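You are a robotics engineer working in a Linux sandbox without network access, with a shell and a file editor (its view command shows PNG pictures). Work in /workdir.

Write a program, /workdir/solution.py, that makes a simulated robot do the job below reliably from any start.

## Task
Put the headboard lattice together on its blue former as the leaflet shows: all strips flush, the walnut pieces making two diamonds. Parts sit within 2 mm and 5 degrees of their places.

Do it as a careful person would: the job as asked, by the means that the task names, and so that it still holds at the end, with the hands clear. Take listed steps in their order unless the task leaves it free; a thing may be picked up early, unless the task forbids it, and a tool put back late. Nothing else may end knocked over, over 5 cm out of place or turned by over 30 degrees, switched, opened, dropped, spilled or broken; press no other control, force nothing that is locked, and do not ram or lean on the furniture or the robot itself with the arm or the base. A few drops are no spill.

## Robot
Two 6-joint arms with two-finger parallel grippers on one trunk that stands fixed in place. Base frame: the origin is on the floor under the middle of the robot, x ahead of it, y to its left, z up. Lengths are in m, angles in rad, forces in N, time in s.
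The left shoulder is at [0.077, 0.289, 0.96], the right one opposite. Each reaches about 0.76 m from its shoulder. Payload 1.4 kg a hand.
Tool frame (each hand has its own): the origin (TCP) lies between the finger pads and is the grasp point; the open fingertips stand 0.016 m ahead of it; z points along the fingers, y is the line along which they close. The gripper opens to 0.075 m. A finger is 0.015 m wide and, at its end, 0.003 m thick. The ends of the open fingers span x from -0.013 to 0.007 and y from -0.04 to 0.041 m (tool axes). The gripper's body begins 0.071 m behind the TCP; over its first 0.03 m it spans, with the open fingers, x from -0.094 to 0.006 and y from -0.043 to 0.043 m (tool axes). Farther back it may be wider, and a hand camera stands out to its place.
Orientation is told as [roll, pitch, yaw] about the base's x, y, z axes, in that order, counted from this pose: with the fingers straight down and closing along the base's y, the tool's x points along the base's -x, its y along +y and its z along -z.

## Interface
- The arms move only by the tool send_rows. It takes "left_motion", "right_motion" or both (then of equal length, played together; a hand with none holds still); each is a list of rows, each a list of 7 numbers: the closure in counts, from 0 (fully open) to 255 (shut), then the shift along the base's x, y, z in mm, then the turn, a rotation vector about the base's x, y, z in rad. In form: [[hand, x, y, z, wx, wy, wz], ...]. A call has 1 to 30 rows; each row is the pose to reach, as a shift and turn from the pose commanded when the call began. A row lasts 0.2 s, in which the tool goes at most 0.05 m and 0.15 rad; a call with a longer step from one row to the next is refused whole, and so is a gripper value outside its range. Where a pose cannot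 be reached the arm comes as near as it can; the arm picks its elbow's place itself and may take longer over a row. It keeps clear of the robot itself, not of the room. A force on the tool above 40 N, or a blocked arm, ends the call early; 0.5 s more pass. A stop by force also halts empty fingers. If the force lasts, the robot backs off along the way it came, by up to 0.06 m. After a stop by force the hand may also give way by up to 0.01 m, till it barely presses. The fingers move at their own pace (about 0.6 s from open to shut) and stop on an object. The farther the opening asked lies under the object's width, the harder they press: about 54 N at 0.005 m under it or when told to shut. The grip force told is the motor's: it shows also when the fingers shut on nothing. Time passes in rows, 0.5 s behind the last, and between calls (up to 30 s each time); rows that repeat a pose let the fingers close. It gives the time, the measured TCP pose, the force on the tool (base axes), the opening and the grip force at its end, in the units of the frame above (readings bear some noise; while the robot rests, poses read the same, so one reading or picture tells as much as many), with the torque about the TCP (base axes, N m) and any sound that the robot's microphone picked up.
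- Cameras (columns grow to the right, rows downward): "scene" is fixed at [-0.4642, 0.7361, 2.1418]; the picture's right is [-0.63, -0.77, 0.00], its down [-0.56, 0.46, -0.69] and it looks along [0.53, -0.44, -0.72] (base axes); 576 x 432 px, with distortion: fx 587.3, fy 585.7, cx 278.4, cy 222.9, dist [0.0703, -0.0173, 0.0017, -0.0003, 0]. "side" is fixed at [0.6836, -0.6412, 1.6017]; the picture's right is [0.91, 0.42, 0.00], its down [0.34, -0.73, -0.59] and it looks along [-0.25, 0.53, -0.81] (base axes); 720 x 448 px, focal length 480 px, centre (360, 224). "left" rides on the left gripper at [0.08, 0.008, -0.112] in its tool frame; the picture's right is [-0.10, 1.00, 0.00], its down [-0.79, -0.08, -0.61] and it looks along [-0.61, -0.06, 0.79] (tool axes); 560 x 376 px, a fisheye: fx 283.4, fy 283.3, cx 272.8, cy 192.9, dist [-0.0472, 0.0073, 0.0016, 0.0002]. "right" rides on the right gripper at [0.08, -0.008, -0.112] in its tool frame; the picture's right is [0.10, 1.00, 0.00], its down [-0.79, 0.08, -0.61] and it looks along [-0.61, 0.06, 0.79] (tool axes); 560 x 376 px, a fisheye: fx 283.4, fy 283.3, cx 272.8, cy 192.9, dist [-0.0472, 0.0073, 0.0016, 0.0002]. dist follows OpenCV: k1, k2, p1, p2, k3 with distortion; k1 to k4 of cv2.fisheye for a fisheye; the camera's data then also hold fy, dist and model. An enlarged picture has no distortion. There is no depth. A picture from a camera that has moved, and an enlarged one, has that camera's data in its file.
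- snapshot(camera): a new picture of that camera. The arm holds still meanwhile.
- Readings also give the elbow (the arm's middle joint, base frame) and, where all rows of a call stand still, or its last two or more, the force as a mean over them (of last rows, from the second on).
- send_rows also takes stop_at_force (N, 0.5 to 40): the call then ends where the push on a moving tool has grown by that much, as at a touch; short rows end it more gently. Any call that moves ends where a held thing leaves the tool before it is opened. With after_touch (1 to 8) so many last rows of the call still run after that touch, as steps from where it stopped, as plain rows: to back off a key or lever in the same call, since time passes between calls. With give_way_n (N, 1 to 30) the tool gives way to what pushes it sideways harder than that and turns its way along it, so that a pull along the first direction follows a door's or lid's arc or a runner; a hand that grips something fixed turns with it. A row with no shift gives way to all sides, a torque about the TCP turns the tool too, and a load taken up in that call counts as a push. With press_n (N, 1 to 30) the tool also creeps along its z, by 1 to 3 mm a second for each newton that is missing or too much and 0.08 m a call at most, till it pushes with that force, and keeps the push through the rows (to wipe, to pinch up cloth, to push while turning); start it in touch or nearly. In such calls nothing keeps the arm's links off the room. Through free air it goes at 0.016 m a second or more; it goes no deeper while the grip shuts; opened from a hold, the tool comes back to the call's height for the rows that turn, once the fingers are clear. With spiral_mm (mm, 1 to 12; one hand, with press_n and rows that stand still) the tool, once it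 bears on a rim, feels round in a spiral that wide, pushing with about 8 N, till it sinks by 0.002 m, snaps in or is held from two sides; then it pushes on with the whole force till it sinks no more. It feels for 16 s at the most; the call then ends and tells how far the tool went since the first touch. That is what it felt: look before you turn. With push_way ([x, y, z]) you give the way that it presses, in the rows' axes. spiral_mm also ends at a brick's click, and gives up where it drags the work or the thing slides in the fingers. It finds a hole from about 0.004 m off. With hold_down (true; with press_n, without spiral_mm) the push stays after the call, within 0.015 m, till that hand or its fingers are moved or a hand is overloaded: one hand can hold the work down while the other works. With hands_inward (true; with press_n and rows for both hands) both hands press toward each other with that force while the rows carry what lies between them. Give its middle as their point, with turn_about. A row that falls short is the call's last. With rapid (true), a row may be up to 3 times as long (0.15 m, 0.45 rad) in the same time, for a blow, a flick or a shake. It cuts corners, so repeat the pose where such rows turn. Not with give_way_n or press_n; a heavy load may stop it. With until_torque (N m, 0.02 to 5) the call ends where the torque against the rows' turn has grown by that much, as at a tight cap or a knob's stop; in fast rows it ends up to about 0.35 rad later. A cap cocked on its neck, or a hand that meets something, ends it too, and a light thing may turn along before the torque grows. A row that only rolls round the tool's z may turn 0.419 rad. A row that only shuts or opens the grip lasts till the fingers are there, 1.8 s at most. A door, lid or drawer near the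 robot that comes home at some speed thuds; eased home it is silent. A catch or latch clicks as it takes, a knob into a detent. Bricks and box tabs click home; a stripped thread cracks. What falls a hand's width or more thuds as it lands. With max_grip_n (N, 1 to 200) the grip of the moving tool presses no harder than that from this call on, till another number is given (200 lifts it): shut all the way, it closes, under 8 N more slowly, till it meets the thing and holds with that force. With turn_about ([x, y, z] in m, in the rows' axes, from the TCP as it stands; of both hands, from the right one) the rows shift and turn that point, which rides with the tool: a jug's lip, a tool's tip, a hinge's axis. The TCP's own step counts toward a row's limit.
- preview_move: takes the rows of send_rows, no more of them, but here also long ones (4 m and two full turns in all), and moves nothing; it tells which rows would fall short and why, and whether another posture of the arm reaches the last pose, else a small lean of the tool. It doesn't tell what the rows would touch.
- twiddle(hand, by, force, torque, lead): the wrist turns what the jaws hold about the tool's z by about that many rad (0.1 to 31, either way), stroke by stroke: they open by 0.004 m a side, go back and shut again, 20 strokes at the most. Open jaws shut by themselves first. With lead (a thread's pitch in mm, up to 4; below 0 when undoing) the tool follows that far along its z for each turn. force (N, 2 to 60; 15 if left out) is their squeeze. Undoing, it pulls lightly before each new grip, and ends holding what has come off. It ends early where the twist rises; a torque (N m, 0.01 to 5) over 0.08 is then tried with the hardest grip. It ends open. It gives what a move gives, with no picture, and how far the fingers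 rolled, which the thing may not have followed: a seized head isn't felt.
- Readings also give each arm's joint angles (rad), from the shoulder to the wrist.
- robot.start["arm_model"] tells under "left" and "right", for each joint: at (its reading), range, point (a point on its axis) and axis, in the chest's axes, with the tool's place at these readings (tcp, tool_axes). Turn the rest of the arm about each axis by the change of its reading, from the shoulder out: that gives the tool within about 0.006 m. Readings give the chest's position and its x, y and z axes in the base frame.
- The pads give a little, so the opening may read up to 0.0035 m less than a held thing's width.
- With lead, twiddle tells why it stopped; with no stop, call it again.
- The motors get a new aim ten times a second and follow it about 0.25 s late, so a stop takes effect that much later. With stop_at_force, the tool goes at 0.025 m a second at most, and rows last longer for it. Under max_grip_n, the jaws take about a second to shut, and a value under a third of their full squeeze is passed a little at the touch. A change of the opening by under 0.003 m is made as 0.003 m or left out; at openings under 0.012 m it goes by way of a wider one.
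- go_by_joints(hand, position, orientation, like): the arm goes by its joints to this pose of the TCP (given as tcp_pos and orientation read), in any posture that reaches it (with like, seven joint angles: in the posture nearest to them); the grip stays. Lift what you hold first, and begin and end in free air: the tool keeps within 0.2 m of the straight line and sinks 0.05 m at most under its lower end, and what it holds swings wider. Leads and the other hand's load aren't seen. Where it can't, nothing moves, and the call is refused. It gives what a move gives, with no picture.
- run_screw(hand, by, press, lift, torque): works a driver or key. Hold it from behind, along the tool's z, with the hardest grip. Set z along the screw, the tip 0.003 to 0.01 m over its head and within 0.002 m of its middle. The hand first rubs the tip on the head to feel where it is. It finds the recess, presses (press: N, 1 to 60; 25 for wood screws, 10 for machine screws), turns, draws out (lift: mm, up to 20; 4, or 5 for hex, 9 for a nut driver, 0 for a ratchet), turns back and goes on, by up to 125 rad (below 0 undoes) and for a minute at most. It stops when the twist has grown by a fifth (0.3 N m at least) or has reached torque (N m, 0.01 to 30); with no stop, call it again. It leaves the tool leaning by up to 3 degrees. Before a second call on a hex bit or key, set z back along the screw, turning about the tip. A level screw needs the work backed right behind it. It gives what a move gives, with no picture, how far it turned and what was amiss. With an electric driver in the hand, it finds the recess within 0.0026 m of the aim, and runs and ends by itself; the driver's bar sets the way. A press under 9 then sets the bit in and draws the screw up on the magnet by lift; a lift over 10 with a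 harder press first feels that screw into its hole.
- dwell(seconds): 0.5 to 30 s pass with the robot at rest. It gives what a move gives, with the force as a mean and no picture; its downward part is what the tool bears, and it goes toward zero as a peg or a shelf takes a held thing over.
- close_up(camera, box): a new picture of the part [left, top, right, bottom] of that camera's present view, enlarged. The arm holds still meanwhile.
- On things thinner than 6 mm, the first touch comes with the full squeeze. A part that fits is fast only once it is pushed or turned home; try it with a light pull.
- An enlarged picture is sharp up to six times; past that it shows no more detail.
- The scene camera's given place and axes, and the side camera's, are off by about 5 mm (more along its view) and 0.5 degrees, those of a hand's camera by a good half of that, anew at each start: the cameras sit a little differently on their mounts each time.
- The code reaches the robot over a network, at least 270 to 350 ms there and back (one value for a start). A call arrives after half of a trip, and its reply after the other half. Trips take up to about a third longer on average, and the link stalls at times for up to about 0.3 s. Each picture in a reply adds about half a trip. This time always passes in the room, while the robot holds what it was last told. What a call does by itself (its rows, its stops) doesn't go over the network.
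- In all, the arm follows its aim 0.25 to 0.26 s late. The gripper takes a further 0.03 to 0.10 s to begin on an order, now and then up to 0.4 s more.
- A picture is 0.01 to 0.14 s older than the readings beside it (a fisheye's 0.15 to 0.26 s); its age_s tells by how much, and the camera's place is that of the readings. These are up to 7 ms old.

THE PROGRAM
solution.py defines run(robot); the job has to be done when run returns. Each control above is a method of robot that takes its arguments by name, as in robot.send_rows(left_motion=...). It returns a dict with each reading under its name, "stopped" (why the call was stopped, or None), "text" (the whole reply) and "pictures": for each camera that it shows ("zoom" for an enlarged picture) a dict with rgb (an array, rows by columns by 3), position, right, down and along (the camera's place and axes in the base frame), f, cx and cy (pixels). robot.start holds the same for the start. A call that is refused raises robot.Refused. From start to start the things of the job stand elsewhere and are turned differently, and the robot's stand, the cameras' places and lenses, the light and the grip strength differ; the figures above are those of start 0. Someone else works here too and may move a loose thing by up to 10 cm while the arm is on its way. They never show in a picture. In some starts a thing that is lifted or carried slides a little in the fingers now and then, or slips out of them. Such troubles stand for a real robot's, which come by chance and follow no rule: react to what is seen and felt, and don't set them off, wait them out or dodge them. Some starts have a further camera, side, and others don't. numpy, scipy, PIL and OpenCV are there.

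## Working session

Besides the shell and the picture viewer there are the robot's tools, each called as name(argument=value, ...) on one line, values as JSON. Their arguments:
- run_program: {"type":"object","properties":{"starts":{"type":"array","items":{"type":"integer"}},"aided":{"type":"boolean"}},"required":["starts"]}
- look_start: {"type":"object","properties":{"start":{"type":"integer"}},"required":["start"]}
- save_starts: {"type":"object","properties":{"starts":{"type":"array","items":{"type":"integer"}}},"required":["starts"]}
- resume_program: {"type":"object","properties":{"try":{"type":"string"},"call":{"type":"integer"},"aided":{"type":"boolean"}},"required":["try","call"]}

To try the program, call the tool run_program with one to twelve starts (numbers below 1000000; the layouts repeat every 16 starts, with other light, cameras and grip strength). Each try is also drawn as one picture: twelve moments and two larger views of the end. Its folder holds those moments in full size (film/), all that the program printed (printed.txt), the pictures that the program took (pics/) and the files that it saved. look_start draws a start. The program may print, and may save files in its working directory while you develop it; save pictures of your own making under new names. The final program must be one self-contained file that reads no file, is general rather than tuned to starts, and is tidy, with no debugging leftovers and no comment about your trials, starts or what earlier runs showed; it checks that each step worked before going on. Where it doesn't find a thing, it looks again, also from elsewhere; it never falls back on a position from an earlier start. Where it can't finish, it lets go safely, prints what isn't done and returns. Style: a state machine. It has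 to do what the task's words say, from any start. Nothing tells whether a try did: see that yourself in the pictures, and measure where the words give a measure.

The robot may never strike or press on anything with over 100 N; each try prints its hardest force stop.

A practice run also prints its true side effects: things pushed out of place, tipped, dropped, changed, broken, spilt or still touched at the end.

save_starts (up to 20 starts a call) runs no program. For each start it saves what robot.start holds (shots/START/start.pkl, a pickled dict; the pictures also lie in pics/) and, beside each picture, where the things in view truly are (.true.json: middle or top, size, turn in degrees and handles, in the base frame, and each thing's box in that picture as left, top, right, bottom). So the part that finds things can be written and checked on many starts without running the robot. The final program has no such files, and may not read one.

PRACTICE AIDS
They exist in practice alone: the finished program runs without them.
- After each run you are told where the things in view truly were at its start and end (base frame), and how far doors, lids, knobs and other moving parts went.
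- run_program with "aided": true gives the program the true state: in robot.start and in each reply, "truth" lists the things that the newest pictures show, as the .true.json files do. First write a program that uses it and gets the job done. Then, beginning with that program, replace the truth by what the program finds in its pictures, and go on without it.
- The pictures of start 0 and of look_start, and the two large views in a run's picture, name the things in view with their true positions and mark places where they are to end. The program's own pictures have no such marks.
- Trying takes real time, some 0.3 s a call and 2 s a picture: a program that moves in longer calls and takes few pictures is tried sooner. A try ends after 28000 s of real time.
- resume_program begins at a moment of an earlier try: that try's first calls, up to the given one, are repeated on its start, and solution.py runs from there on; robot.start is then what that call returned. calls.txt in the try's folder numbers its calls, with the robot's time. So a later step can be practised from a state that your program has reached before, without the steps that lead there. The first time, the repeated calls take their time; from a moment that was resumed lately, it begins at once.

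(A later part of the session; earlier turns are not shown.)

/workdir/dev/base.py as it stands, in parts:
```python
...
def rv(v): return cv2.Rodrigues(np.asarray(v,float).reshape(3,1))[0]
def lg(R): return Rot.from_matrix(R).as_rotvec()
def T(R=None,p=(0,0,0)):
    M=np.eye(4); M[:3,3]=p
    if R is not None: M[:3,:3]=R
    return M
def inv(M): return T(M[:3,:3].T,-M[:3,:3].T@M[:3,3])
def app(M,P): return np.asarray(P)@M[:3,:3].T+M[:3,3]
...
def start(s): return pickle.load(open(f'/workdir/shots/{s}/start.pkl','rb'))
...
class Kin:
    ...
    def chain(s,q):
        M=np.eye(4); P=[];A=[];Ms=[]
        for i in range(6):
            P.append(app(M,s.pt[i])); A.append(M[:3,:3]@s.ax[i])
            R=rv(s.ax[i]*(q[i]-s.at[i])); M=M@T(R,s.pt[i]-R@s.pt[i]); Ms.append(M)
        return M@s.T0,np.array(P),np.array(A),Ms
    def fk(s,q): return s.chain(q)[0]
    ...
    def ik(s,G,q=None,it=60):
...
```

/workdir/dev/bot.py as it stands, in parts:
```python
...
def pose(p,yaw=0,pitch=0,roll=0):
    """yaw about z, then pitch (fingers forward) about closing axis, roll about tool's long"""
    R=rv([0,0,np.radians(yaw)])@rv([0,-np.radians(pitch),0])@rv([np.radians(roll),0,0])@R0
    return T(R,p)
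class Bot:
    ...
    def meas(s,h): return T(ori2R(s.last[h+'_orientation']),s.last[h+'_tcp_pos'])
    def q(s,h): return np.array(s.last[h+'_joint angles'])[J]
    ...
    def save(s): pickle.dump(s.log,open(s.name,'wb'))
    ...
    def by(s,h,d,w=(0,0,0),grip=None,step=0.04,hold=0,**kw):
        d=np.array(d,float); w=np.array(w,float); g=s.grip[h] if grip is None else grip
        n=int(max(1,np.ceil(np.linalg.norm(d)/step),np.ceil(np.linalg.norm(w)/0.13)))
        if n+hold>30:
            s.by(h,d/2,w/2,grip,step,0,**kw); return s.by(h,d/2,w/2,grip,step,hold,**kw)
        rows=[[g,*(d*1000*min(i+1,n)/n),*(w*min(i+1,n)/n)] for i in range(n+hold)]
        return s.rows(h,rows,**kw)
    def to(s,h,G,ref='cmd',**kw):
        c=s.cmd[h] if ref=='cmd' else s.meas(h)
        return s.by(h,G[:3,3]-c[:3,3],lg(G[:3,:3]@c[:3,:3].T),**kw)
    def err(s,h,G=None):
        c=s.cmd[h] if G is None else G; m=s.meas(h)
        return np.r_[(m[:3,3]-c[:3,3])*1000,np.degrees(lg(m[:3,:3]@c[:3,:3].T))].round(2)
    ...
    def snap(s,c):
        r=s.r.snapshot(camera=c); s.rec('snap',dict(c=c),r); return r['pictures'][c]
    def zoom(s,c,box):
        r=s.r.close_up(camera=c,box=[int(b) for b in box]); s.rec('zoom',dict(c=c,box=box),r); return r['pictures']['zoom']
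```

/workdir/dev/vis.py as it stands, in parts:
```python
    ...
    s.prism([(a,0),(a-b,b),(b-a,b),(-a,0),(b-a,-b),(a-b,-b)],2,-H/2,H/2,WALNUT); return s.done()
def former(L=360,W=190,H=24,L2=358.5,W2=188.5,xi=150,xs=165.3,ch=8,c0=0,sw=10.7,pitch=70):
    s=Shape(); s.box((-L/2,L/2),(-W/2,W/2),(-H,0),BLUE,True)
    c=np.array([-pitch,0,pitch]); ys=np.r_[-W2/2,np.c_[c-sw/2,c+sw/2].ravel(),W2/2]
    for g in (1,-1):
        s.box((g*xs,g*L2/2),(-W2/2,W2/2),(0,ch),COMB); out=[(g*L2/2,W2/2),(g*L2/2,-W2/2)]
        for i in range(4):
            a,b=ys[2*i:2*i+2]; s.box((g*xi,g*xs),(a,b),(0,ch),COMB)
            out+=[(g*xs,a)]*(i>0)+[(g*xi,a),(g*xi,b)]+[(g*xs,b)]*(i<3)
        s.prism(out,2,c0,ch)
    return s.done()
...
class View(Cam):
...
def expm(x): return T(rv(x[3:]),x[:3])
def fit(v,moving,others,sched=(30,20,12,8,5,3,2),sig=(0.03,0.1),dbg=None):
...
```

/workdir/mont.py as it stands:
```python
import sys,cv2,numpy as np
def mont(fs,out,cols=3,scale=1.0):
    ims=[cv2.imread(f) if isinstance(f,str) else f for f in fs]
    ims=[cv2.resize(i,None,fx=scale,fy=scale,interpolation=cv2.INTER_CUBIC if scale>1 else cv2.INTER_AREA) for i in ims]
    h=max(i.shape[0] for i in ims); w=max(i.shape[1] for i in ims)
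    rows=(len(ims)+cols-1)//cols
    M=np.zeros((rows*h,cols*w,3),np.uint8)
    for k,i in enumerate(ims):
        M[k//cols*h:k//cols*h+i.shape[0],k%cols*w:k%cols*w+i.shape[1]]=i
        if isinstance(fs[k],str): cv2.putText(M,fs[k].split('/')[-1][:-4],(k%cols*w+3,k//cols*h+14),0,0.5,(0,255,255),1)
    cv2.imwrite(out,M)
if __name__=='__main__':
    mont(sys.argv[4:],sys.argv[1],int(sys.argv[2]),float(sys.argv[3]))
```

```bash
cd /workdir; sed -i 's/L=360,W=190,H=24,L2=358.5,W2=188.5,xi=150,xs=165.3,ch=8,c0=0,sw=10.7,pitch=70):/L=359.8,W=189.6,H=23.6,L2=359.9,W2=187.6,xi=150.2,xs=165.5,ch=9.1,c0=0,sw=10.85,pitch=70):/' dev/vis.py
cat > t6.py <<'E'
import sys; sys.path.insert(0,'dev')
from ba import *
allr=pickle.load(open('dev/cal1.pkl','rb')); F=former()
for s in allr:
    for r in allr[s]:
        v=View(r['v'][0]); x=fit(v,[(F,r['M'])],r['H'],(4,3,2,2)); r['M']=x['X']@r['M']; r['frac']=x['frac']; r['Hm']=x['H']; r['c']=x['c']; r['C']=v.T; del r['v'],r['H']
pickle.dump(allr,open('dev/cal2.pkl','wb'))
E
python3 t6.py
cat > t7.py <<'E'
import sys; sys.path.insert(0,'dev')
from vis import *
allr=pickle.load(open('dev/cal2.pkl','rb'))
FC={10:(0.47,-0.05),2:(0.47,-0.1),7:(0.52,0)}
def torque(k,q):
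    M,P,A,Ms=k.chain(q); 
    com=[(P[1]+P[2])/2,(P[2]+P[3])/2,P[3],P[4],app(M,[-0.04,0,-0.1])]; m=[1.47,0.98,0.47,0.4,0.8]; first=[1,2,3,4,5]
    return np.array([sum(mm*np.cross(c-P[j],[0,0,-9.81])@A[j] for c,mm,f in zip(com,m,first) if f>=j) for j in range(6)])
for s in allr:
  for h in ('right','left'):
    k=Kin(start(s),h); rs=[r for r in allr[s] if r['h']==h]; W=T(rv([0,0,np.pi/2]),[*FC[s],0.763])
    mt=inv(rs[0]['tool'])@rs[0]['C']; tau=[torque(k,r['q']) for r in rs]
    def res(x,mode,raw=False):
        o=[]
        for r,t in zip(rs,tau):
            dq=x[:6].copy()
            if mode>0: dq[1:5]+=x[18:22]*t[1:5]
            if mode>1: dq[3:5]+=x[22:24]*np.tanh(t[3:5]/0.05)
            tool=k.fk(r['q']+dq)@inv(k.fk(r['q']))@r['tool']
            C=tool@mt@expm(x[6:12]); Cm=W@expm(x[12:18])@inv(r['M'])
            D=Cm@inv(C); tp=tool[:3,3]; e=np.r_[(app(D,tp)-tp)*1000,np.degrees(lg(D[:3,:3]))]
            o.append(e if raw else e/[.5,.5,.5,.2,.2,.2])
        if raw: return np.array(o)
        return np.r_[np.ravel(o),x[:6]/0.05,x[6:9]/0.003,x[9:12]/0.02,x[12:18]/[.003,.003,.002,.001,.001,.001],x[18:22]/0.05,x[22:]/0.02]
    for mode in (0,1,2):
        x=least_squares(res,np.zeros(24),args=(mode,),loss='soft_l1',x_scale=0.01).x; e=res(x,mode,True)
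        print(s,h,mode,'rms',e.std(0).round(2),'off',np.degrees(x[:6]).round(1),'mount',(x[6:9]*1000).round(1),np.degrees(x[9:12]).round(1),'W',(x[12:15]*1000).round(1),'c',np.degrees(x[18:]).round(2))
    if s==2 and h=='right': print(np.c_[e,[r['q'] for r in rs]].round(2))
E
time python3 t7.py
```

```text
10 right 0 rms [0.55 0.84 0.54 0.14 0.17 0.11] off [-0.4  0.2  0.5  2.  -1.4  3.9] mount [ 2.8  1.4 -0.6] [-0.1  0.3  0.1] W [ 5.8 19.4  1.8] c [0. 0. 0. 0. 0. 0.]
10 right 1 rms [0.54 0.79 0.48 0.12 0.17 0.11] off [-0.3 -0.5  0.6  2.  -1.3  3.9] mount [2.8 0.7 0.3] [-0.   0.3  0.1] W [ 5.6 20.2  1.5] c [0.05 0.   0.66 0.67 0.   0.  ]
10 right 2 rms [0.54 0.78 0.48 0.12 0.17 0.11] off [-0.3 -0.5  0.4  1.  -1.3  3.9] mount [2.8 0.7 0.3] [-0.   0.3  0.1] W [ 5.6 20.2  1.6] c [ 0.05  0.03  0.41 -0.18  1.07  0.11]
10 left 0 rms [0.78 0.8  0.44 0.14 0.16 0.13] off [ 0.   0.4 -0.1 -1.4  1.9 -3.8] mount [ 0.9  3.7 -1.6] [-0.2 -0.  -0. ] W [5.9 2.9 0.1] c [0. 0. 0. 0. 0. 0.]
10 left 1 rms [0.69 0.73 0.39 0.1  0.1  0.14] off [ 0.1 -0.7  0.1 -1.   2.  -3.8] mount [ 1.1  2.3 -0.7] [-0.1 -0.1 -0.1] W [7.1 5.4 0.1] c [ 0.07 -0.03  0.71  0.85  0.    0.  ]
10 left 2 rms [0.65 0.73 0.39 0.09 0.09 0.14] off [ 0.2 -0.6  0.3 -1.1  1.9 -3.7] mount [ 1.2  2.2 -0.6] [-0.2 -0.1 -0.1] W [ 6.7  5.7 -0.1] c [ 0.06 -0.05  0.53  0.61  0.1   0.05]
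2 right 0 rms [3.98 3.04 5.15 0.85 1.21 0.18] off [-0.3  0.2 -0.4 -3.4 -1.4  5. ] mount [ 0.7 -2.6  2. ] [-0.1 -0.1  0.5] W [  6.6 -10.5  -2. ] c [0. 0. 0. 0. 0. 0.]
2 right 1 rms [3.92 2.97 5.18 0.88 1.19 0.17] off [-0.3  0.1 -0.7 -3.6 -1.4  5. ] mount [ 0.6 -3.1  2.5] [-0.  -0.1  0.5] W [  6.4 -10.1  -3.7] c [ 0.    0.1  -0.05  0.98  0.    0.  ]
2 right 2 rms [3.9  2.95 5.17 0.88 1.22 0.17] off [-0.3  0.1 -0.9 -3.6 -1.4  5.1] mount [ 0.6 -2.8  2.2] [-0.  -0.1  0.5] W [ 6.5 -9.7 -3.1] c [ 0.    0.15 -0.28  1.19  0.12 -0.04]
[[ 1.32 -2.54 -0.35  0.11 -0.21 -0.08  0.2   0.2   1.83  0.94  1.47  1.13]
 [19.57  2.97 31.03  2.38 -6.04 -0.11  0.36  1.15  0.54  1.4   1.24  1.34]
 [-6.22 -0.71 -4.78 -0.23  1.17  0.13  0.22  0.66  1.26  1.35  1.38 -0.96]
 [ 0.38 -0.99 -0.91 -0.16 -0.17 -0.09  0.24  0.71  1.03  1.37  1.47  0.2 ]
 [-0.13 -1.24  0.12  0.05 -0.12  0.04  0.17  0.19  1.76  1.1   1.26 -1.33]
 [-0.53  0.74 -0.62  0.1  -0.1   0.08  0.15  0.16  1.91  0.8   1.43 -0.74]
 [-0.65  0.77 -0.65  0.08 -0.12  0.01  0.14  0.16  1.9   0.8   1.43 -0.74]
 [-0.45  0.56 -0.55  0.18 -0.09  0.07  0.14  0.15  1.93  0.8   1.43 -0.74]
 [-0.61 -0.5  -0.3   0.14 -0.07 -0.22  0.15  0.15  1.92  0.8   1.43 -0.74]
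 [-0.55  0.84 -0.53  0.06 -0.09 -0.04  0.13  0.15  1.92  0.8   1.43 -0.75]
 [ 0.03 -2.6   1.59  0.13 -0.   -0.03  0.69  0.54  1.52  0.94  1.56 -0.25]
 [ 0.85 -0.36 -0.1   0.23  0.15  0.18  0.11  0.64  1.52  0.82  1.41  1.92]
 [ 1.35 -0.1  -0.19  0.12  0.03 -0.18  0.18  0.66  1.35  1.03  1.65  0.51]
 [-2.24 -1.15 -0.42 -0.1  -0.36 -0.15  0.74  1.01  0.75  1.29  1.7  -0.39]
 [-0.04 -0.58  0.25 -0.17  0.06  0.12  0.45  0.75  1.18  1.09  1.43  1.26]
 [ 0.45 -0.96  0.44  0.03  0.17 -0.3   0.58  0.52  1.78  0.56  1.87  0.59]
 [-0.06  0.01  0.39  0.08  0.1  -0.16  0.58  0.52  1.77  0.56  1.87  0.58]
 [ 0.42 -0.78  0.13 -0.02  0.07 -0.28  0.58  0.51  1.79  0.55  1.88  0.59]
 [ 0.09 -0.52  0.14  0.01  0.05 -0.26  0.59  0.52  1.77  0.56  1.88  0.59]
 [-0.32  0.55 -0.14 -0.03  0.1  -0.03  0.58  0.51  1.79  0.55  1.88  0.58]
 [-1.54 -1.39 -2.58 -0.05  0.12 -0.09  0.63  1.02  0.92  1.33  1.97 -1.05]
 [10.07 -4.62  2.14  0.18  3.84 -0.03  0.64  1.18  0.6   1.54  1.92 -0.77]
 [-7.97 -1.33 -8.35 -0.42  0.96  0.17  0.4   0.42  1.75  0.91  2.16 -0.75]
 [ 2.    6.57  0.38 -1.73  1.03  0.35  0.22  0.02  2.23  0.35  1.96 -2.05]
 [ 1.33  5.57 -0.16 -1.61  0.88  0.21  0.23  0.02  2.23  0.35  1.96 -2.05]
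 [ 0.59  7.44  0.4  -2.01  0.68  0.34  0.22  0.02  2.23  0.35  1.96 -2.05]
 [ 1.    8.9   1.37 -2.52  0.92  0.28  0.22  0.03  2.22  0.36  1.96 -2.05]
 [ 1.01  5.08  0.5  -1.8   0.78  0.19  0.23  0.02  2.24  0.35  1.96 -2.05]
 [ 0.64  5.27  0.59 -2.04  0.7   0.06  0.23  0.02  2.23  0.35  1.96 -2.05]
 [ 0.05  7.42  0.4  -1.95  0.67  0.3   0.22  0.02  2.23  0.35  1.95 -2.06]
 [ 0.66  0.85 -1.    0.06 -0.52 -0.11  0.87  0.27  1.97  1.19  2.48 -0.83]
 [-0.53  0.59 -0.25  0.05 -0.47  0.04  0.69  0.76  1.12  1.47  2.01 -0.88]
 [-0.54  1.53 -0.67  0.02 -0.42  0.18  0.69  0.79  1.06  1.52  2.   -0.83]
 [-2.3  -0.28  0.22 -0.01 -0.23 -0.    0.51  0.17  2.04  0.57  1.87 -2.05]
 [-0.22 -0.18  0.12  0.05 -0.25 -0.18  0.66  0.46  1.84  0.83  2.14 -1.3 ]
 [-0.1  -0.28  0.23  0.07 -0.23 -0.16  0.66  0.46  1.84  0.83  2.14 -1.3 ]
 [-0.38 -0.03  0.21  0.14 -0.26 -0.13  0.66  0.46  1.84  0.83  2.14 -1.3 ]
 [-0.14 -0.13  0.16  0.1  -0.2  -0.17  0.66  0.47  1.84  0.83  2.14 -1.3 ]
 [-0.22  0.02  0.09  0.13 -0.22 -0.16  0.66  0.47  1.84  0.83  2.14 -1.3 ]
 [-0.15 -0.03  0.27  0.15 -0.2  -0.15  0.66  0.47  1.84  0.83  2.14 -1.3 ]]
2 left 0 rms [0.78 0.98 0.76 0.26 0.13 0.14] off [ 0.6  0.5 -0.6  0.2  3.6 -3.2] mount [ 1.4  3.9 -3.8] [-0.2  0.6  0. ] W [6.5 6.8 0.3] c [0. 0. 0. 0. 0. 0.]
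2 left 1 rms [0.76 1.02 0.74 0.19 0.12 0.13] off [ 0.5  0.5 -0.8  0.1  3.7 -3.2] mount [ 1.6  2.1 -1.9] [-0.2  0.5  0. ] W [ 7.   5.7 -1.4] c [ 0.   -0.    0.72  0.87  0.    0.  ]
2 left 2 rms [0.76 1.01 0.73 0.19 0.11 0.13] off [ 0.6  0.5 -0.8 -0.2  3.7 -3.2] mount [ 1.6  2.1 -1.8] [-0.2  0.5  0. ] W [ 6.7  5.9 -1.7] c [-0.   -0.01  0.68  0.48  0.25  0.04]
7 right 0 rms [2.62 2.36 3.35 0.57 0.93 0.13] off [-0.4  1.1 -0.3  3.1 -1.4 -6.7] mount [-0.3 -0.1 -1. ] [-0.2 -0.  -0.2] W [-0.5 22.8  1.6] c [0. 0. 0. 0. 0. 0.]
7 right 1 rms [2.55 2.26 3.32 0.54 0.93 0.13] off [-0.3  1.  -0.   3.5 -1.3 -6.6] mount [-0.3 -1.6  0.6] [-0.2  0.  -0.2] W [-0.9 24.   0.4] c [ 0.02 -0.13  1.    1.28  0.    0.  ]
7 right 2 rms [2.55 2.25 3.32 0.54 0.93 0.13] off [-0.3  1.   0.   3.4 -1.3 -6.6] mount [-0.3 -1.6  0.6] [-0.2  0.  -0.2] W [-0.9 24.   0.4] c [ 0.02 -0.14  0.98  1.95  0.02 -0.08]
7 left 0 rms [0.66 1.01 0.39 0.12 0.18 0.11] off [-0.9  0.9 -0.7  2.7 -1.8  1.4] mount [-0.2 -0.6 -7.7] [-0.1  0.  -0.2] W [-3.7 15.7  2.1] c [0. 0. 0. 0. 0. 0.]
7 left 1 rms [0.58 0.99 0.38 0.1  0.13 0.11] off [-1.   0.7 -2.   2.8 -1.8  1.2] mount [-0.3 -1.9 -6.2] [-0.2  0.  -0.2] W [-2.6 15.2  1. ] c [0.01 0.2  0.62 0.82 0.   0.  ]
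7 left 2 rms [0.58 0.98 0.39 0.09 0.13 0.11] off [-1.   0.7 -1.9  2.7 -1.8  1.2] mount [-0.3 -2.  -6.1] [-0.2  0.  -0.2] W [-2.7 15.3  0.9] c [0.01 0.19 0.6  0.19 0.13 0.09]
real	1m53.426s
user	1m51.864s
sys	0m0.081s
```

```bash
cd /workdir; cat > solution.py <<'E'
import sys,os; sys.path.insert(0,'/workdir/dev')
from bot import *
def run(robot):
    b=Bot(robot)
    b.to('left',pose([0.22,0.45,1.0]))
    b.to('right',pose([0.42,-0.08,0.85],0,0),hold=3)
    b.snap('right')
    for w in (280,200,140,100,70,50):
        b.zoom('right',[200-w//2,150-w//2,200+w//2,150+w//2])
    p=np.array([0.42,-0.08,0.96])
    b.to('right',pose(p,0,0),hold=3); b.by('right',[0,0,0],grip=150)
    def look(h,eye_to,yaw,pitch,d):
        G=pose([0,0,0],yaw,pitch); cam=np.array([0.08,0.008,-0.112]); al=G[:3,:3]@np.array([-0.25,0,0.97]); 
        G[:3,3]=eye_to-al*d-G[:3,:3]@cam; b.to(h,G,hold=3); b.snap(h); b.zoom(h,[170,0,370,170])
    b.to('left',pose([0.40,0.25,1.0],-45,30))
    look('left',p+[0.02,0,0.04],-90,70,0.26)
    b.to('right',pose(p,60,0),hold=3); b.snap('left'); b.zoom('left',[170,0,370,170])
    b.to('right',pose(p,90,0),hold=3); b.snap('left'); b.zoom('left',[170,0,370,170])
    b.by('right',[0,0,0],grip=255);b.snap('left'); b.zoom('left',[170,0,370,170])
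    b.save()
E
```

```text
(no output)
```

run_program(starts=[2])

```text
start 2: the program ran to its end; ended at 29 s after 24 calls; force stops 0; side effects: none; picture: runs/006_start2/film.png
truly, at the start (base frame, m): long lattice strip middle [0.242, -0.059, 0.749], turned 84.0 degrees; long lattice strip middle [0.291, -0.1, 0.749], turned -90.0 degrees; long lattice strip middle [0.332, -0.1, 0.749], turned -90.0 degrees; short lattice strip middle [0.4, 0.116, 0.749], turned -90.0 degrees; short lattice strip middle [0.4, 0.156, 0.749], turned -90.0 degrees; short lattice strip middle [0.4, 0.196, 0.749], turned -90.0 degrees; short lattice strip middle [0.4, 0.236, 0.749], turned -90.0 degrees; short lattice strip middle [0.4, 0.276, 0.749], turned -90.0 degrees; walnut diagonal middle [0.328, -0.326, 0.749], turned -34.0 degrees; walnut diagonal middle [0.241, -0.398, 0.749], turned -141.0 degrees; walnut diagonal middle [0.34, -0.396, 0.749], turned 0.0 degrees; walnut diagonal middle [0.264, -0.481, 0.734], turned 176.0 degrees; walnut diagonal middle [0.547, -0.458, 0.749], turned 127.0 degrees; walnut diagonal middle [0.472, -0.452, 0.749], turned -44.0 degrees; walnut diagonal middle [0.528, -0.318, 0.749], turned 176.0 degrees; walnut diagonal middle [0.233, -0.31, 0.749], turned 161.0 degrees
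truly, at the end (base frame, m): long lattice strip middle [0.242, -0.059, 0.749], turned 84.0 degrees; long lattice strip middle [0.291, -0.1, 0.749], turned -90.0 degrees; long lattice strip middle [0.332, -0.1, 0.749], turned -90.0 degrees; short lattice strip middle [0.4, 0.116, 0.749], turned -90.0 degrees; short lattice strip middle [0.4, 0.156, 0.749], turned -90.0 degrees; short lattice strip middle [0.4, 0.196, 0.749], turned -90.0 degrees; short lattice strip middle [0.4, 0.236, 0.749], turned -90.0 degrees; short lattice strip middle [0.4, 0.276, 0.749], turned -90.0 degrees; walnut diagonal middle [0.328, -0.326, 0.749], turned -34.0 degrees; walnut diagonal middle [0.241, -0.398, 0.749], turned -141.0 degrees; walnut diagonal middle [0.34, -0.396, 0.749], turned 0.0 degrees; walnut diagonal middle [0.264, -0.481, 0.734], turned 176.0 degrees; walnut diagonal middle [0.547, -0.458, 0.749], turned 127.0 degrees; walnut diagonal middle [0.472, -0.452, 0.749], turned -44.0 degrees; walnut diagonal middle [0.528, -0.318, 0.749], turned 176.0 degrees; walnut diagonal middle [0.233, -0.31, 0.749], turned 161.0 degrees
```

```bash
cd /workdir; D=$(ls -d runs/*_start2 | tail -1); python3 - <<E
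import pickle,cv2,numpy as np
from mont import mont
log=pickle.load(open('$D/log.pkl','rb'))
z=[e['pics']['zoom']['rgb'][...,::-1] for e in log if e['kind']=='zoom'][-4:]
log=pickle.load(open('runs/005_start2/log.pkl','rb'))
y=[e['pics']['zoom']['rgb'][...,::-1] for e in log if e['kind']=='zoom'][-6:]
mont([(255*(i/255)**0.6).astype(np.uint8) for i in z+[y[2],y[4]]],'v/a.png',3,1.1)
E
```

```text
(no output)
```

View /workdir/v/a.png

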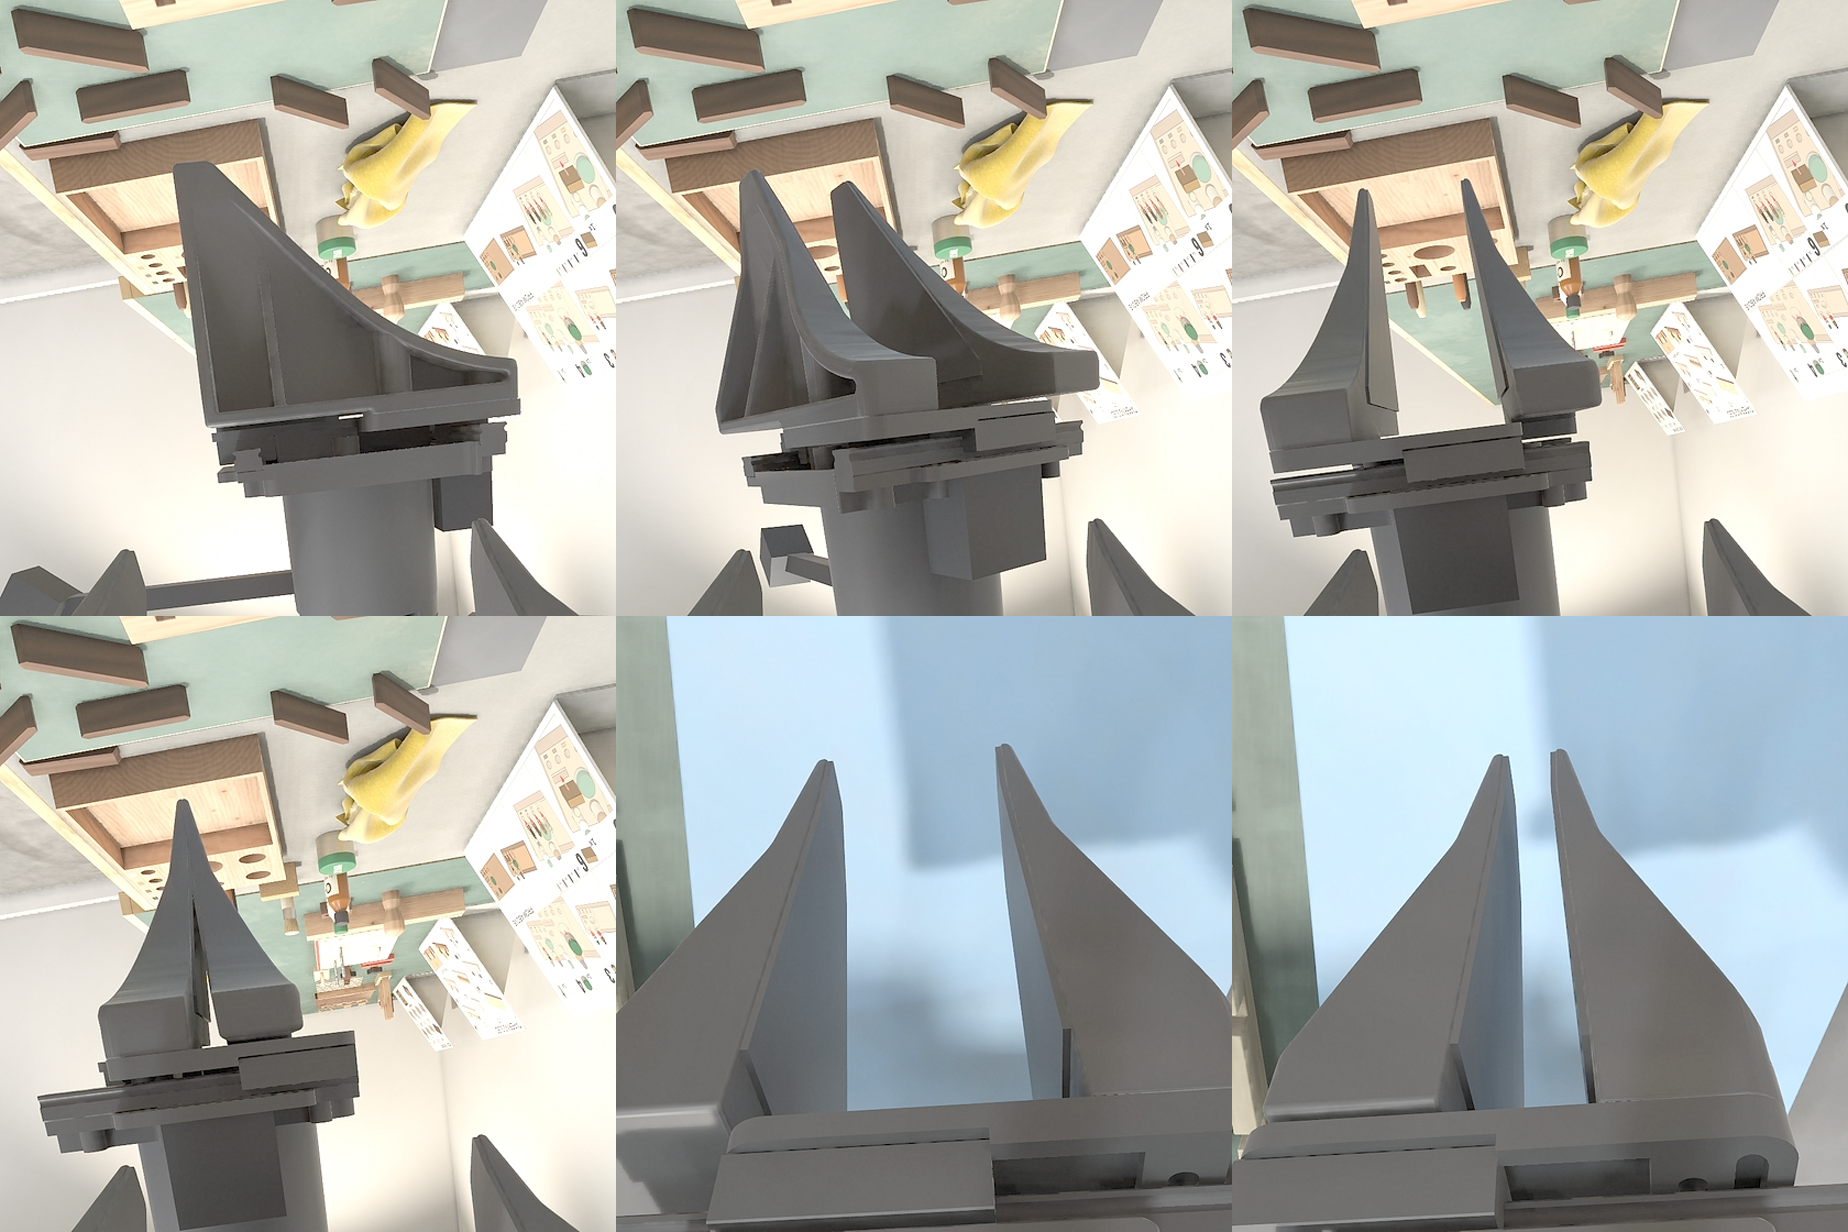

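```bash
cd /workdir; cat > solution.py <<'E'
import sys,os; sys.path.insert(0,'/workdir/dev')
from bot import *
def run(robot):
    b=Bot(robot); f=open('out.txt','w'); h='right'; k=b.kin[h]
    def show(tag):
        qc,_=k.ik(b.cmd[h],b.q(h)); qm,_=k.ik(b.meas(h),b.q(h))
        print('%-6s'%tag,' '.join('%5.1f'%x for x in b.err(h)[:3]),'|',' '.join('%5.2f'%x for x in b.err(h)[3:]),'| dq',' '.join('%5.1f'%x for x in (qm-qc)*1000),'| F',b.last[h+'_wrist_force'],'t',b.last['clock'],file=f)
    b.to('left',pose([0.22,0.45,1.0]))
    b.to(h,pose([0.47,-0.1,0.83],30,15),hold=3,grip=220); show('go')
    rng=np.random.default_rng(0)
    for i in range(5):
        b.by(h,[0,0,0.015],step=0.0075); b.by(h,[0,0,-0.015],step=0.005); show('A')
    for i in range(6):
        b.by(h,[*rng.uniform(-.002,.002,2),0.015],step=0.0075); b.by(h,[0,0,-0.015],step=0.005); show('B')
    for i in range(5):
        b.by(h,[*rng.uniform(-.002,.002,2),0.015],step=0.0075); b.by(h,[0,0,-0.015],step=0.001); show('slow')
    for i in range(5):
        b.by(h,[*rng.uniform(-.002,.002,2),0.015],step=0.0075); b.by(h,[0,0,-0.015],step=0.005,hold=10); show('hold')
    b.by(h,[0,0,0.015])
    for i in range(12):
        b.by(h,[0,0,-0.001]); show('dz1')
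    for i in range(6):
        b.by(h,[0,0,-0.0002]); show('dz.2')
    for i in range(6):
        rows=[[220,0.3*(j%2),0,0,0,0,0] for j in range(1,13)]; b.rows(h,rows); show('dith')
    for i in range(8):
        b.by(h,[0,0,0],[0,0,0.002]); show('yaw')
    for i in range(5):
        b.by(h,[0,0,0],[0,0,-0.002]); show('-yaw')
    b.save()
E
```

```text
(no output)
```

run_program(starts=[2])

```text
start 2: the program ran to its end; ended at 140 s after 82 calls; force stops 0; side effects: none; picture: runs/007_start2/film.png
truly, at the start (base frame, m): long lattice strip middle [0.242, -0.059, 0.749], turned 84.0 degrees; long lattice strip middle [0.291, -0.1, 0.749], turned -90.0 degrees; long lattice strip middle [0.332, -0.1, 0.749], turned -90.0 degrees; short lattice strip middle [0.4, 0.116, 0.749], turned -90.0 degrees; short lattice strip middle [0.4, 0.156, 0.749], turned -90.0 degrees; short lattice strip middle [0.4, 0.196, 0.749], turned -90.0 degrees; short lattice strip middle [0.4, 0.236, 0.749], turned -90.0 degrees; short lattice strip middle [0.4, 0.276, 0.749], turned -90.0 degrees; walnut diagonal middle [0.328, -0.326, 0.749], turned -34.0 degrees; walnut diagonal middle [0.241, -0.398, 0.749], turned -141.0 degrees; walnut diagonal middle [0.34, -0.396, 0.749], turned 0.0 degrees; walnut diagonal middle [0.264, -0.481, 0.734], turned 176.0 degrees; walnut diagonal middle [0.547, -0.458, 0.749], turned 127.0 degrees; walnut diagonal middle [0.472, -0.452, 0.749], turned -44.0 degrees; walnut diagonal middle [0.528, -0.318, 0.749], turned 176.0 degrees; walnut diagonal middle [0.233, -0.31, 0.749], turned 161.0 degrees
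truly, at the end (base frame, m): long lattice strip middle [0.242, -0.059, 0.749], turned 84.0 degrees; long lattice strip middle [0.291, -0.1, 0.749], turned -90.0 degrees; long lattice strip middle [0.332, -0.1, 0.749], turned -90.0 degrees; short lattice strip middle [0.4, 0.116, 0.749], turned -90.0 degrees; short lattice strip middle [0.4, 0.156, 0.749], turned -90.0 degrees; short lattice strip middle [0.4, 0.196, 0.749], turned -90.0 degrees; short lattice strip middle [0.4, 0.236, 0.749], turned -90.0 degrees; short lattice strip middle [0.4, 0.276, 0.749], turned -90.0 degrees; walnut diagonal middle [0.328, -0.326, 0.749], turned -34.0 degrees; walnut diagonal middle [0.241, -0.398, 0.749], turned -141.0 degrees; walnut diagonal middle [0.34, -0.396, 0.749], turned 0.0 degrees; walnut diagonal middle [0.264, -0.481, 0.734], turned 176.0 degrees; walnut diagonal middle [0.547, -0.458, 0.749], turned 127.0 degrees; walnut diagonal middle [0.472, -0.452, 0.749], turned -44.0 degrees; walnut diagonal middle [0.528, -0.318, 0.749], turned 176.0 degrees; walnut diagonal middle [0.233, -0.31, 0.749], turned 161.0 degrees
```

```bash
cd /workdir; D=$(ls -d runs/*_start2 | tail -1); cat $D/out.txt
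```

```text
go      -0.7  -1.4   1.5 | -0.15  0.03 -0.24 | dq  -1.3  -5.3   2.9   4.1   2.7   2.2 | F [0.0, 0.7, 0.7] t 6.2
A        1.1  -0.2   3.3 |  0.03 -0.39 -0.14 | dq  -0.5  -6.7  -1.5   1.9   2.9   1.2 | F [0.3, -0.8, -0.2] t 8.8
A        0.8  -0.2   3.3 |  0.03 -0.39 -0.14 | dq  -0.2  -7.8   0.3   1.1   2.9   1.4 | F [-0.2, 0.6, 0.4] t 11.5
A        1.9   0.1   3.9 |  0.01 -0.47 -0.15 | dq  -0.4  -5.2  -6.7   4.4   3.8   1.3 | F [1.0, 1.9, -0.3] t 14.2
A        1.2  -0.5   3.4 |  0.06 -0.44 -0.14 | dq  -1.2  -8.0   0.3   0.3   2.6   0.5 | F [-0.3, -0.2, -0.7] t 16.8
A        1.3   0.2   2.9 |  0.06 -0.44 -0.14 | dq   0.1  -5.8  -1.5  -0.2   2.9   1.7 | F [0.8, 0.4, 1.1] t 19.5
B        0.2  -0.7   3.6 |  0.06 -0.44 -0.25 | dq  -0.7 -11.9   6.2  -1.8   3.3   3.0 | F [-1.3, 0.5, 2.4] t 22.4
B        0.8   0.7   3.4 |  0.01 -0.47 -0.15 | dq   1.8  -7.5  -0.5   0.5   4.4   3.4 | F [0.5, -0.5, 1.4] t 25.2
B        0.8   0.6   3.6 |  0.01 -0.47 -0.04 | dq   1.7  -7.7  -1.0   1.3   3.8   1.3 | F [0.1, -0.3, 0.7] t 28.1
B        0.6  -0.6   4.2 |  0.06 -0.44 -0.02 | dq  -0.9 -11.3   2.7   1.2   2.2  -1.1 | F [1.0, 0.0, 0.3] t 31.0
B        1.1  -0.6   4.9 |  0.04 -0.52  0.02 | dq  -0.9 -11.2  -0.2   3.0   2.8  -2.1 | F [0.2, -0.4, 1.0] t 33.9
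B        1.3   0.1   3.8 |  0.06 -0.44 -0.14 | dq  -0.0  -7.1  -2.8   2.5   2.9   1.6 | F [2.9, 1.1, 0.8] t 36.7
slow     0.2   0.7   4.4 |  0.06 -0.44 -0.02 | dq   2.0 -10.6   0.7   2.4   2.9   1.7 | F [0.0, 0.7, 0.8] t 42.0
slow     0.0   0.2   3.5 | -0.09 -0.40 -0.05 | dq   2.0  -9.4   2.2   1.5   5.0   1.7 | F [0.5, 0.4, -0.2] t 47.2
slow     0.6   0.4   4.2 | -0.03 -0.50 -0.11 | dq   1.9  -9.8   0.2   1.9   5.1   2.6 | F [-0.7, 0.3, 0.0] t 52.5
slow     0.4   0.5   3.7 | -0.03 -0.50  0.01 | dq   2.3  -9.7   2.1  -0.0   4.7   1.0 | F [-0.4, 1.1, 0.9] t 57.8
slow    -0.4   0.5   2.9 | -0.20 -0.32 -0.01 | dq   3.6  -7.9   1.9   2.3   6.3   2.2 | F [0.4, -1.0, -0.6] t 63.1
hold     0.5   0.5   3.5 | -0.03 -0.50  0.01 | dq   2.0  -9.2   2.0  -0.4   4.6   0.8 | F [0.6, -0.5, 0.4] t 67.9
hold     0.9   1.1   3.3 | -0.06 -0.45  0.01 | dq   3.0  -5.3  -3.9   2.6   4.9   1.7 | F [-0.7, -0.2, -0.7] t 72.8
hold     0.6   0.2   4.7 | -0.03 -0.50  0.06 | dq   1.4 -10.6  -0.4   3.4   4.1  -0.8 | F [0.2, -1.4, 0.9] t 77.7
hold     0.9  -0.0   4.0 | -0.00 -0.55  0.06 | dq   0.7 -10.0   1.7  -0.2   3.9  -1.4 | F [-0.2, -0.5, 0.8] t 82.5
hold     1.9   0.9   3.7 |  0.02 -0.59  0.00 | dq   1.6  -5.2  -5.4   1.1   4.3   0.4 | F [0.1, 0.0, 0.1] t 87.4
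dz1     -1.6  -0.7  -6.4 | -0.50  0.42  0.08 | dq   1.9  10.6   7.1  -7.2   4.7  -0.7 | F [-0.6, -0.1, -1.0] t 89.5
dz1     -1.7  -0.3  -5.1 | -0.49  0.30  0.06 | dq   3.1   7.5   7.4  -6.5   5.9   0.5 | F [3.2, 1.4, -0.7] t 90.5
dz1     -1.6  -0.8  -4.4 | -0.50  0.42  0.08 | dq   1.7   8.2   3.1  -0.8   4.7  -0.9 | F [0.5, 0.8, -0.5] t 91.5
dz1     -1.6  -0.4  -4.0 | -0.49  0.30  0.06 | dq   2.8   6.4   4.7  -2.7   5.8   0.2 | F [1.7, -0.3, 0.4] t 92.6
dz1     -1.5  -0.5  -2.9 | -0.49  0.30  0.06 | dq   2.5   5.3   2.0   1.0   5.7  -0.1 | F [1.4, 0.5, -0.2] t 93.6
dz1     -1.2  -0.6  -2.4 | -0.43  0.20  0.01 | dq   2.0   3.8   2.9  -0.3   5.7   0.4 | F [0.8, 0.8, -0.1] t 94.6
dz1     -1.2  -0.8  -2.0 | -0.41  0.15  0.01 | dq   1.6   2.0   4.4  -1.0   5.5   0.0 | F [1.2, 1.6, 0.3] t 95.7
dz1     -1.3  -0.7  -1.1 | -0.41  0.15  0.01 | dq   1.9   0.7   2.9   1.8   5.6   0.3 | F [0.3, -0.2, -0.1] t 96.7
dz1     -1.0  -0.4  -0.4 | -0.35  0.05  0.01 | dq   2.1  -0.4   2.2   1.7   5.5   0.6 | F [0.0, 0.5, 0.6] t 97.7
dz1     -1.2   0.2   0.1 | -0.29 -0.05  0.12 | dq   3.4  -2.6   4.1  -0.1   5.1  -0.0 | F [2.9, 1.4, -0.9] t 98.8
dz1     -0.9  -0.6   1.0 | -0.35  0.05  0.01 | dq   1.6  -2.1  -0.7   6.2   5.3   0.1 | F [0.2, -0.9, -0.2] t 99.8
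dz1      0.4  -0.4   1.9 | -0.15 -0.30 -0.05 | dq   0.6  -4.9   0.9   0.3   4.8   0.3 | F [1.0, 0.6, 1.1] t 100.8
dz.2     0.2  -0.2   2.0 | -0.18 -0.25  0.01 | dq   1.2  -4.4  -0.3   2.2   4.8  -0.1 | F [0.8, -0.5, 0.2] t 101.9
dz.2     0.2  -0.2   2.1 | -0.18 -0.25  0.01 | dq   1.2  -4.6  -0.5   2.5   4.8  -0.1 | F [0.3, -0.2, 0.1] t 102.9
dz.2     0.2  -0.2   2.3 | -0.18 -0.25  0.01 | dq   1.2  -4.8  -0.9   3.1   4.8  -0.1 | F [0.8, 0.5, 1.4] t 103.9
dz.2     0.4  -0.1   2.2 | -0.15 -0.30  0.01 | dq   1.2  -4.7  -0.5   1.7   4.7  -0.1 | F [0.6, 1.1, 0.8] t 105.0
dz.2     0.4  -0.1   2.4 | -0.15 -0.30  0.01 | dq   1.2  -5.0  -0.9   2.3   4.7  -0.1 | F [0.2, 0.2, 0.6] t 106.0
dz.2    -0.2   0.3   1.8 | -0.15 -0.30  0.01 | dq   2.5  -5.7   2.9  -0.8   5.0   1.2 | F [0.5, 0.3, -0.3] t 107.0
dith     0.0   0.2   1.6 | -0.15 -0.30  0.01 | dq   2.1  -4.9   2.3  -1.0   4.9   0.8 | F [1.8, 0.4, 1.0] t 110.3
dith     0.0   0.2   1.5 | -0.15 -0.30  0.01 | dq   2.1  -4.8   2.5  -1.3   4.9   0.8 | F [0.2, -0.5, -0.4] t 113.5
dith     0.0   0.1   1.4 | -0.15 -0.30  0.01 | dq   1.9  -4.8   3.0  -1.7   4.9   0.6 | F [-0.1, 0.4, -0.1] t 116.7
dith     0.0   0.1   1.3 | -0.15 -0.30  0.01 | dq   1.9  -4.7   3.2  -2.1   4.9   0.6 | F [0.3, -0.2, -0.1] t 120.0
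dith     0.1   0.0   1.3 | -0.15 -0.30  0.01 | dq   1.7  -4.5   2.8  -1.9   4.8   0.3 | F [-1.1, 0.3, 0.0] t 123.2
dith     0.2  -0.1   1.3 | -0.15 -0.30  0.01 | dq   1.4  -4.3   2.5  -1.8   4.7   0.0 | F [-0.5, -0.4, 0.4] t 126.4
yaw      0.0  -0.2   1.1 | -0.15 -0.30 -0.11 | dq   1.4  -5.0   4.5  -3.1   5.2   2.0 | F [0.5, -1.0, 0.2] t 127.5
yaw      0.0  -0.2   1.1 | -0.15 -0.30 -0.22 | dq   1.4  -5.0   4.5  -3.2   5.7   3.9 | F [0.0, -0.5, 0.5] t 128.5
yaw      0.0  -0.2   1.1 | -0.15 -0.30 -0.34 | dq   1.4  -5.0   4.5  -3.2   6.3   5.8 | F [-0.3, -1.0, -0.3] t 129.5
yaw     -0.1  -0.2   0.4 | -0.15  0.03 -0.12 | dq   0.5   0.5  -2.7   3.7   2.7   2.0 | F [-1.5, -1.2, 0.1] t 130.6
yaw     -0.1  -0.3   0.6 | -0.15  0.03 -0.24 | dq   0.3   0.1  -2.7   4.2   3.2   3.8 | F [-0.8, -0.2, 0.4] t 131.6
yaw     -0.1  -0.3   0.6 | -0.15  0.03 -0.35 | dq   0.3   0.0  -2.7   4.1   3.7   5.7 | F [-1.4, 0.2, 1.4] t 132.7
yaw      0.1  -0.2   0.8 | -0.14 -0.09 -0.02 | dq   0.6  -1.3  -1.0   1.8   3.0   0.2 | F [0.8, 0.9, -0.4] t 133.7
yaw     -0.1   0.2   0.7 | -0.20  0.00 -0.14 | dq   1.7   0.7  -4.2   5.0   4.0   3.1 | F [-0.2, -0.3, 0.0] t 134.7
-yaw     0.0   0.0   0.8 | -0.14 -0.09 -0.02 | dq   1.1  -1.3  -1.0   1.8   3.2   0.7 | F [0.7, -0.2, 0.1] t 135.8
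-yaw     0.0   0.0   0.7 | -0.20  0.00  0.09 | dq   1.2   0.7  -4.3   5.1   2.8  -1.2 | F [0.4, -0.3, -0.5] t 136.8
-yaw     0.1   0.2   0.9 | -0.23 -0.15  0.18 | dq   2.1  -0.9  -2.2   2.4   4.4  -2.2 | F [1.5, 0.1, 0.7] t 137.8
-yaw     0.5   0.4   1.1 | -0.23 -0.15  0.29 | dq   2.1   0.7  -5.7   4.5   3.9  -4.1 | F [-0.6, 0.1, 0.8] t 138.8
-yaw     0.5   0.4   1.0 | -0.23 -0.15  0.41 | dq   2.1   0.8  -5.5   4.2   3.3  -6.0 | F [0.4, -0.6, 0.3] t 139.9
```

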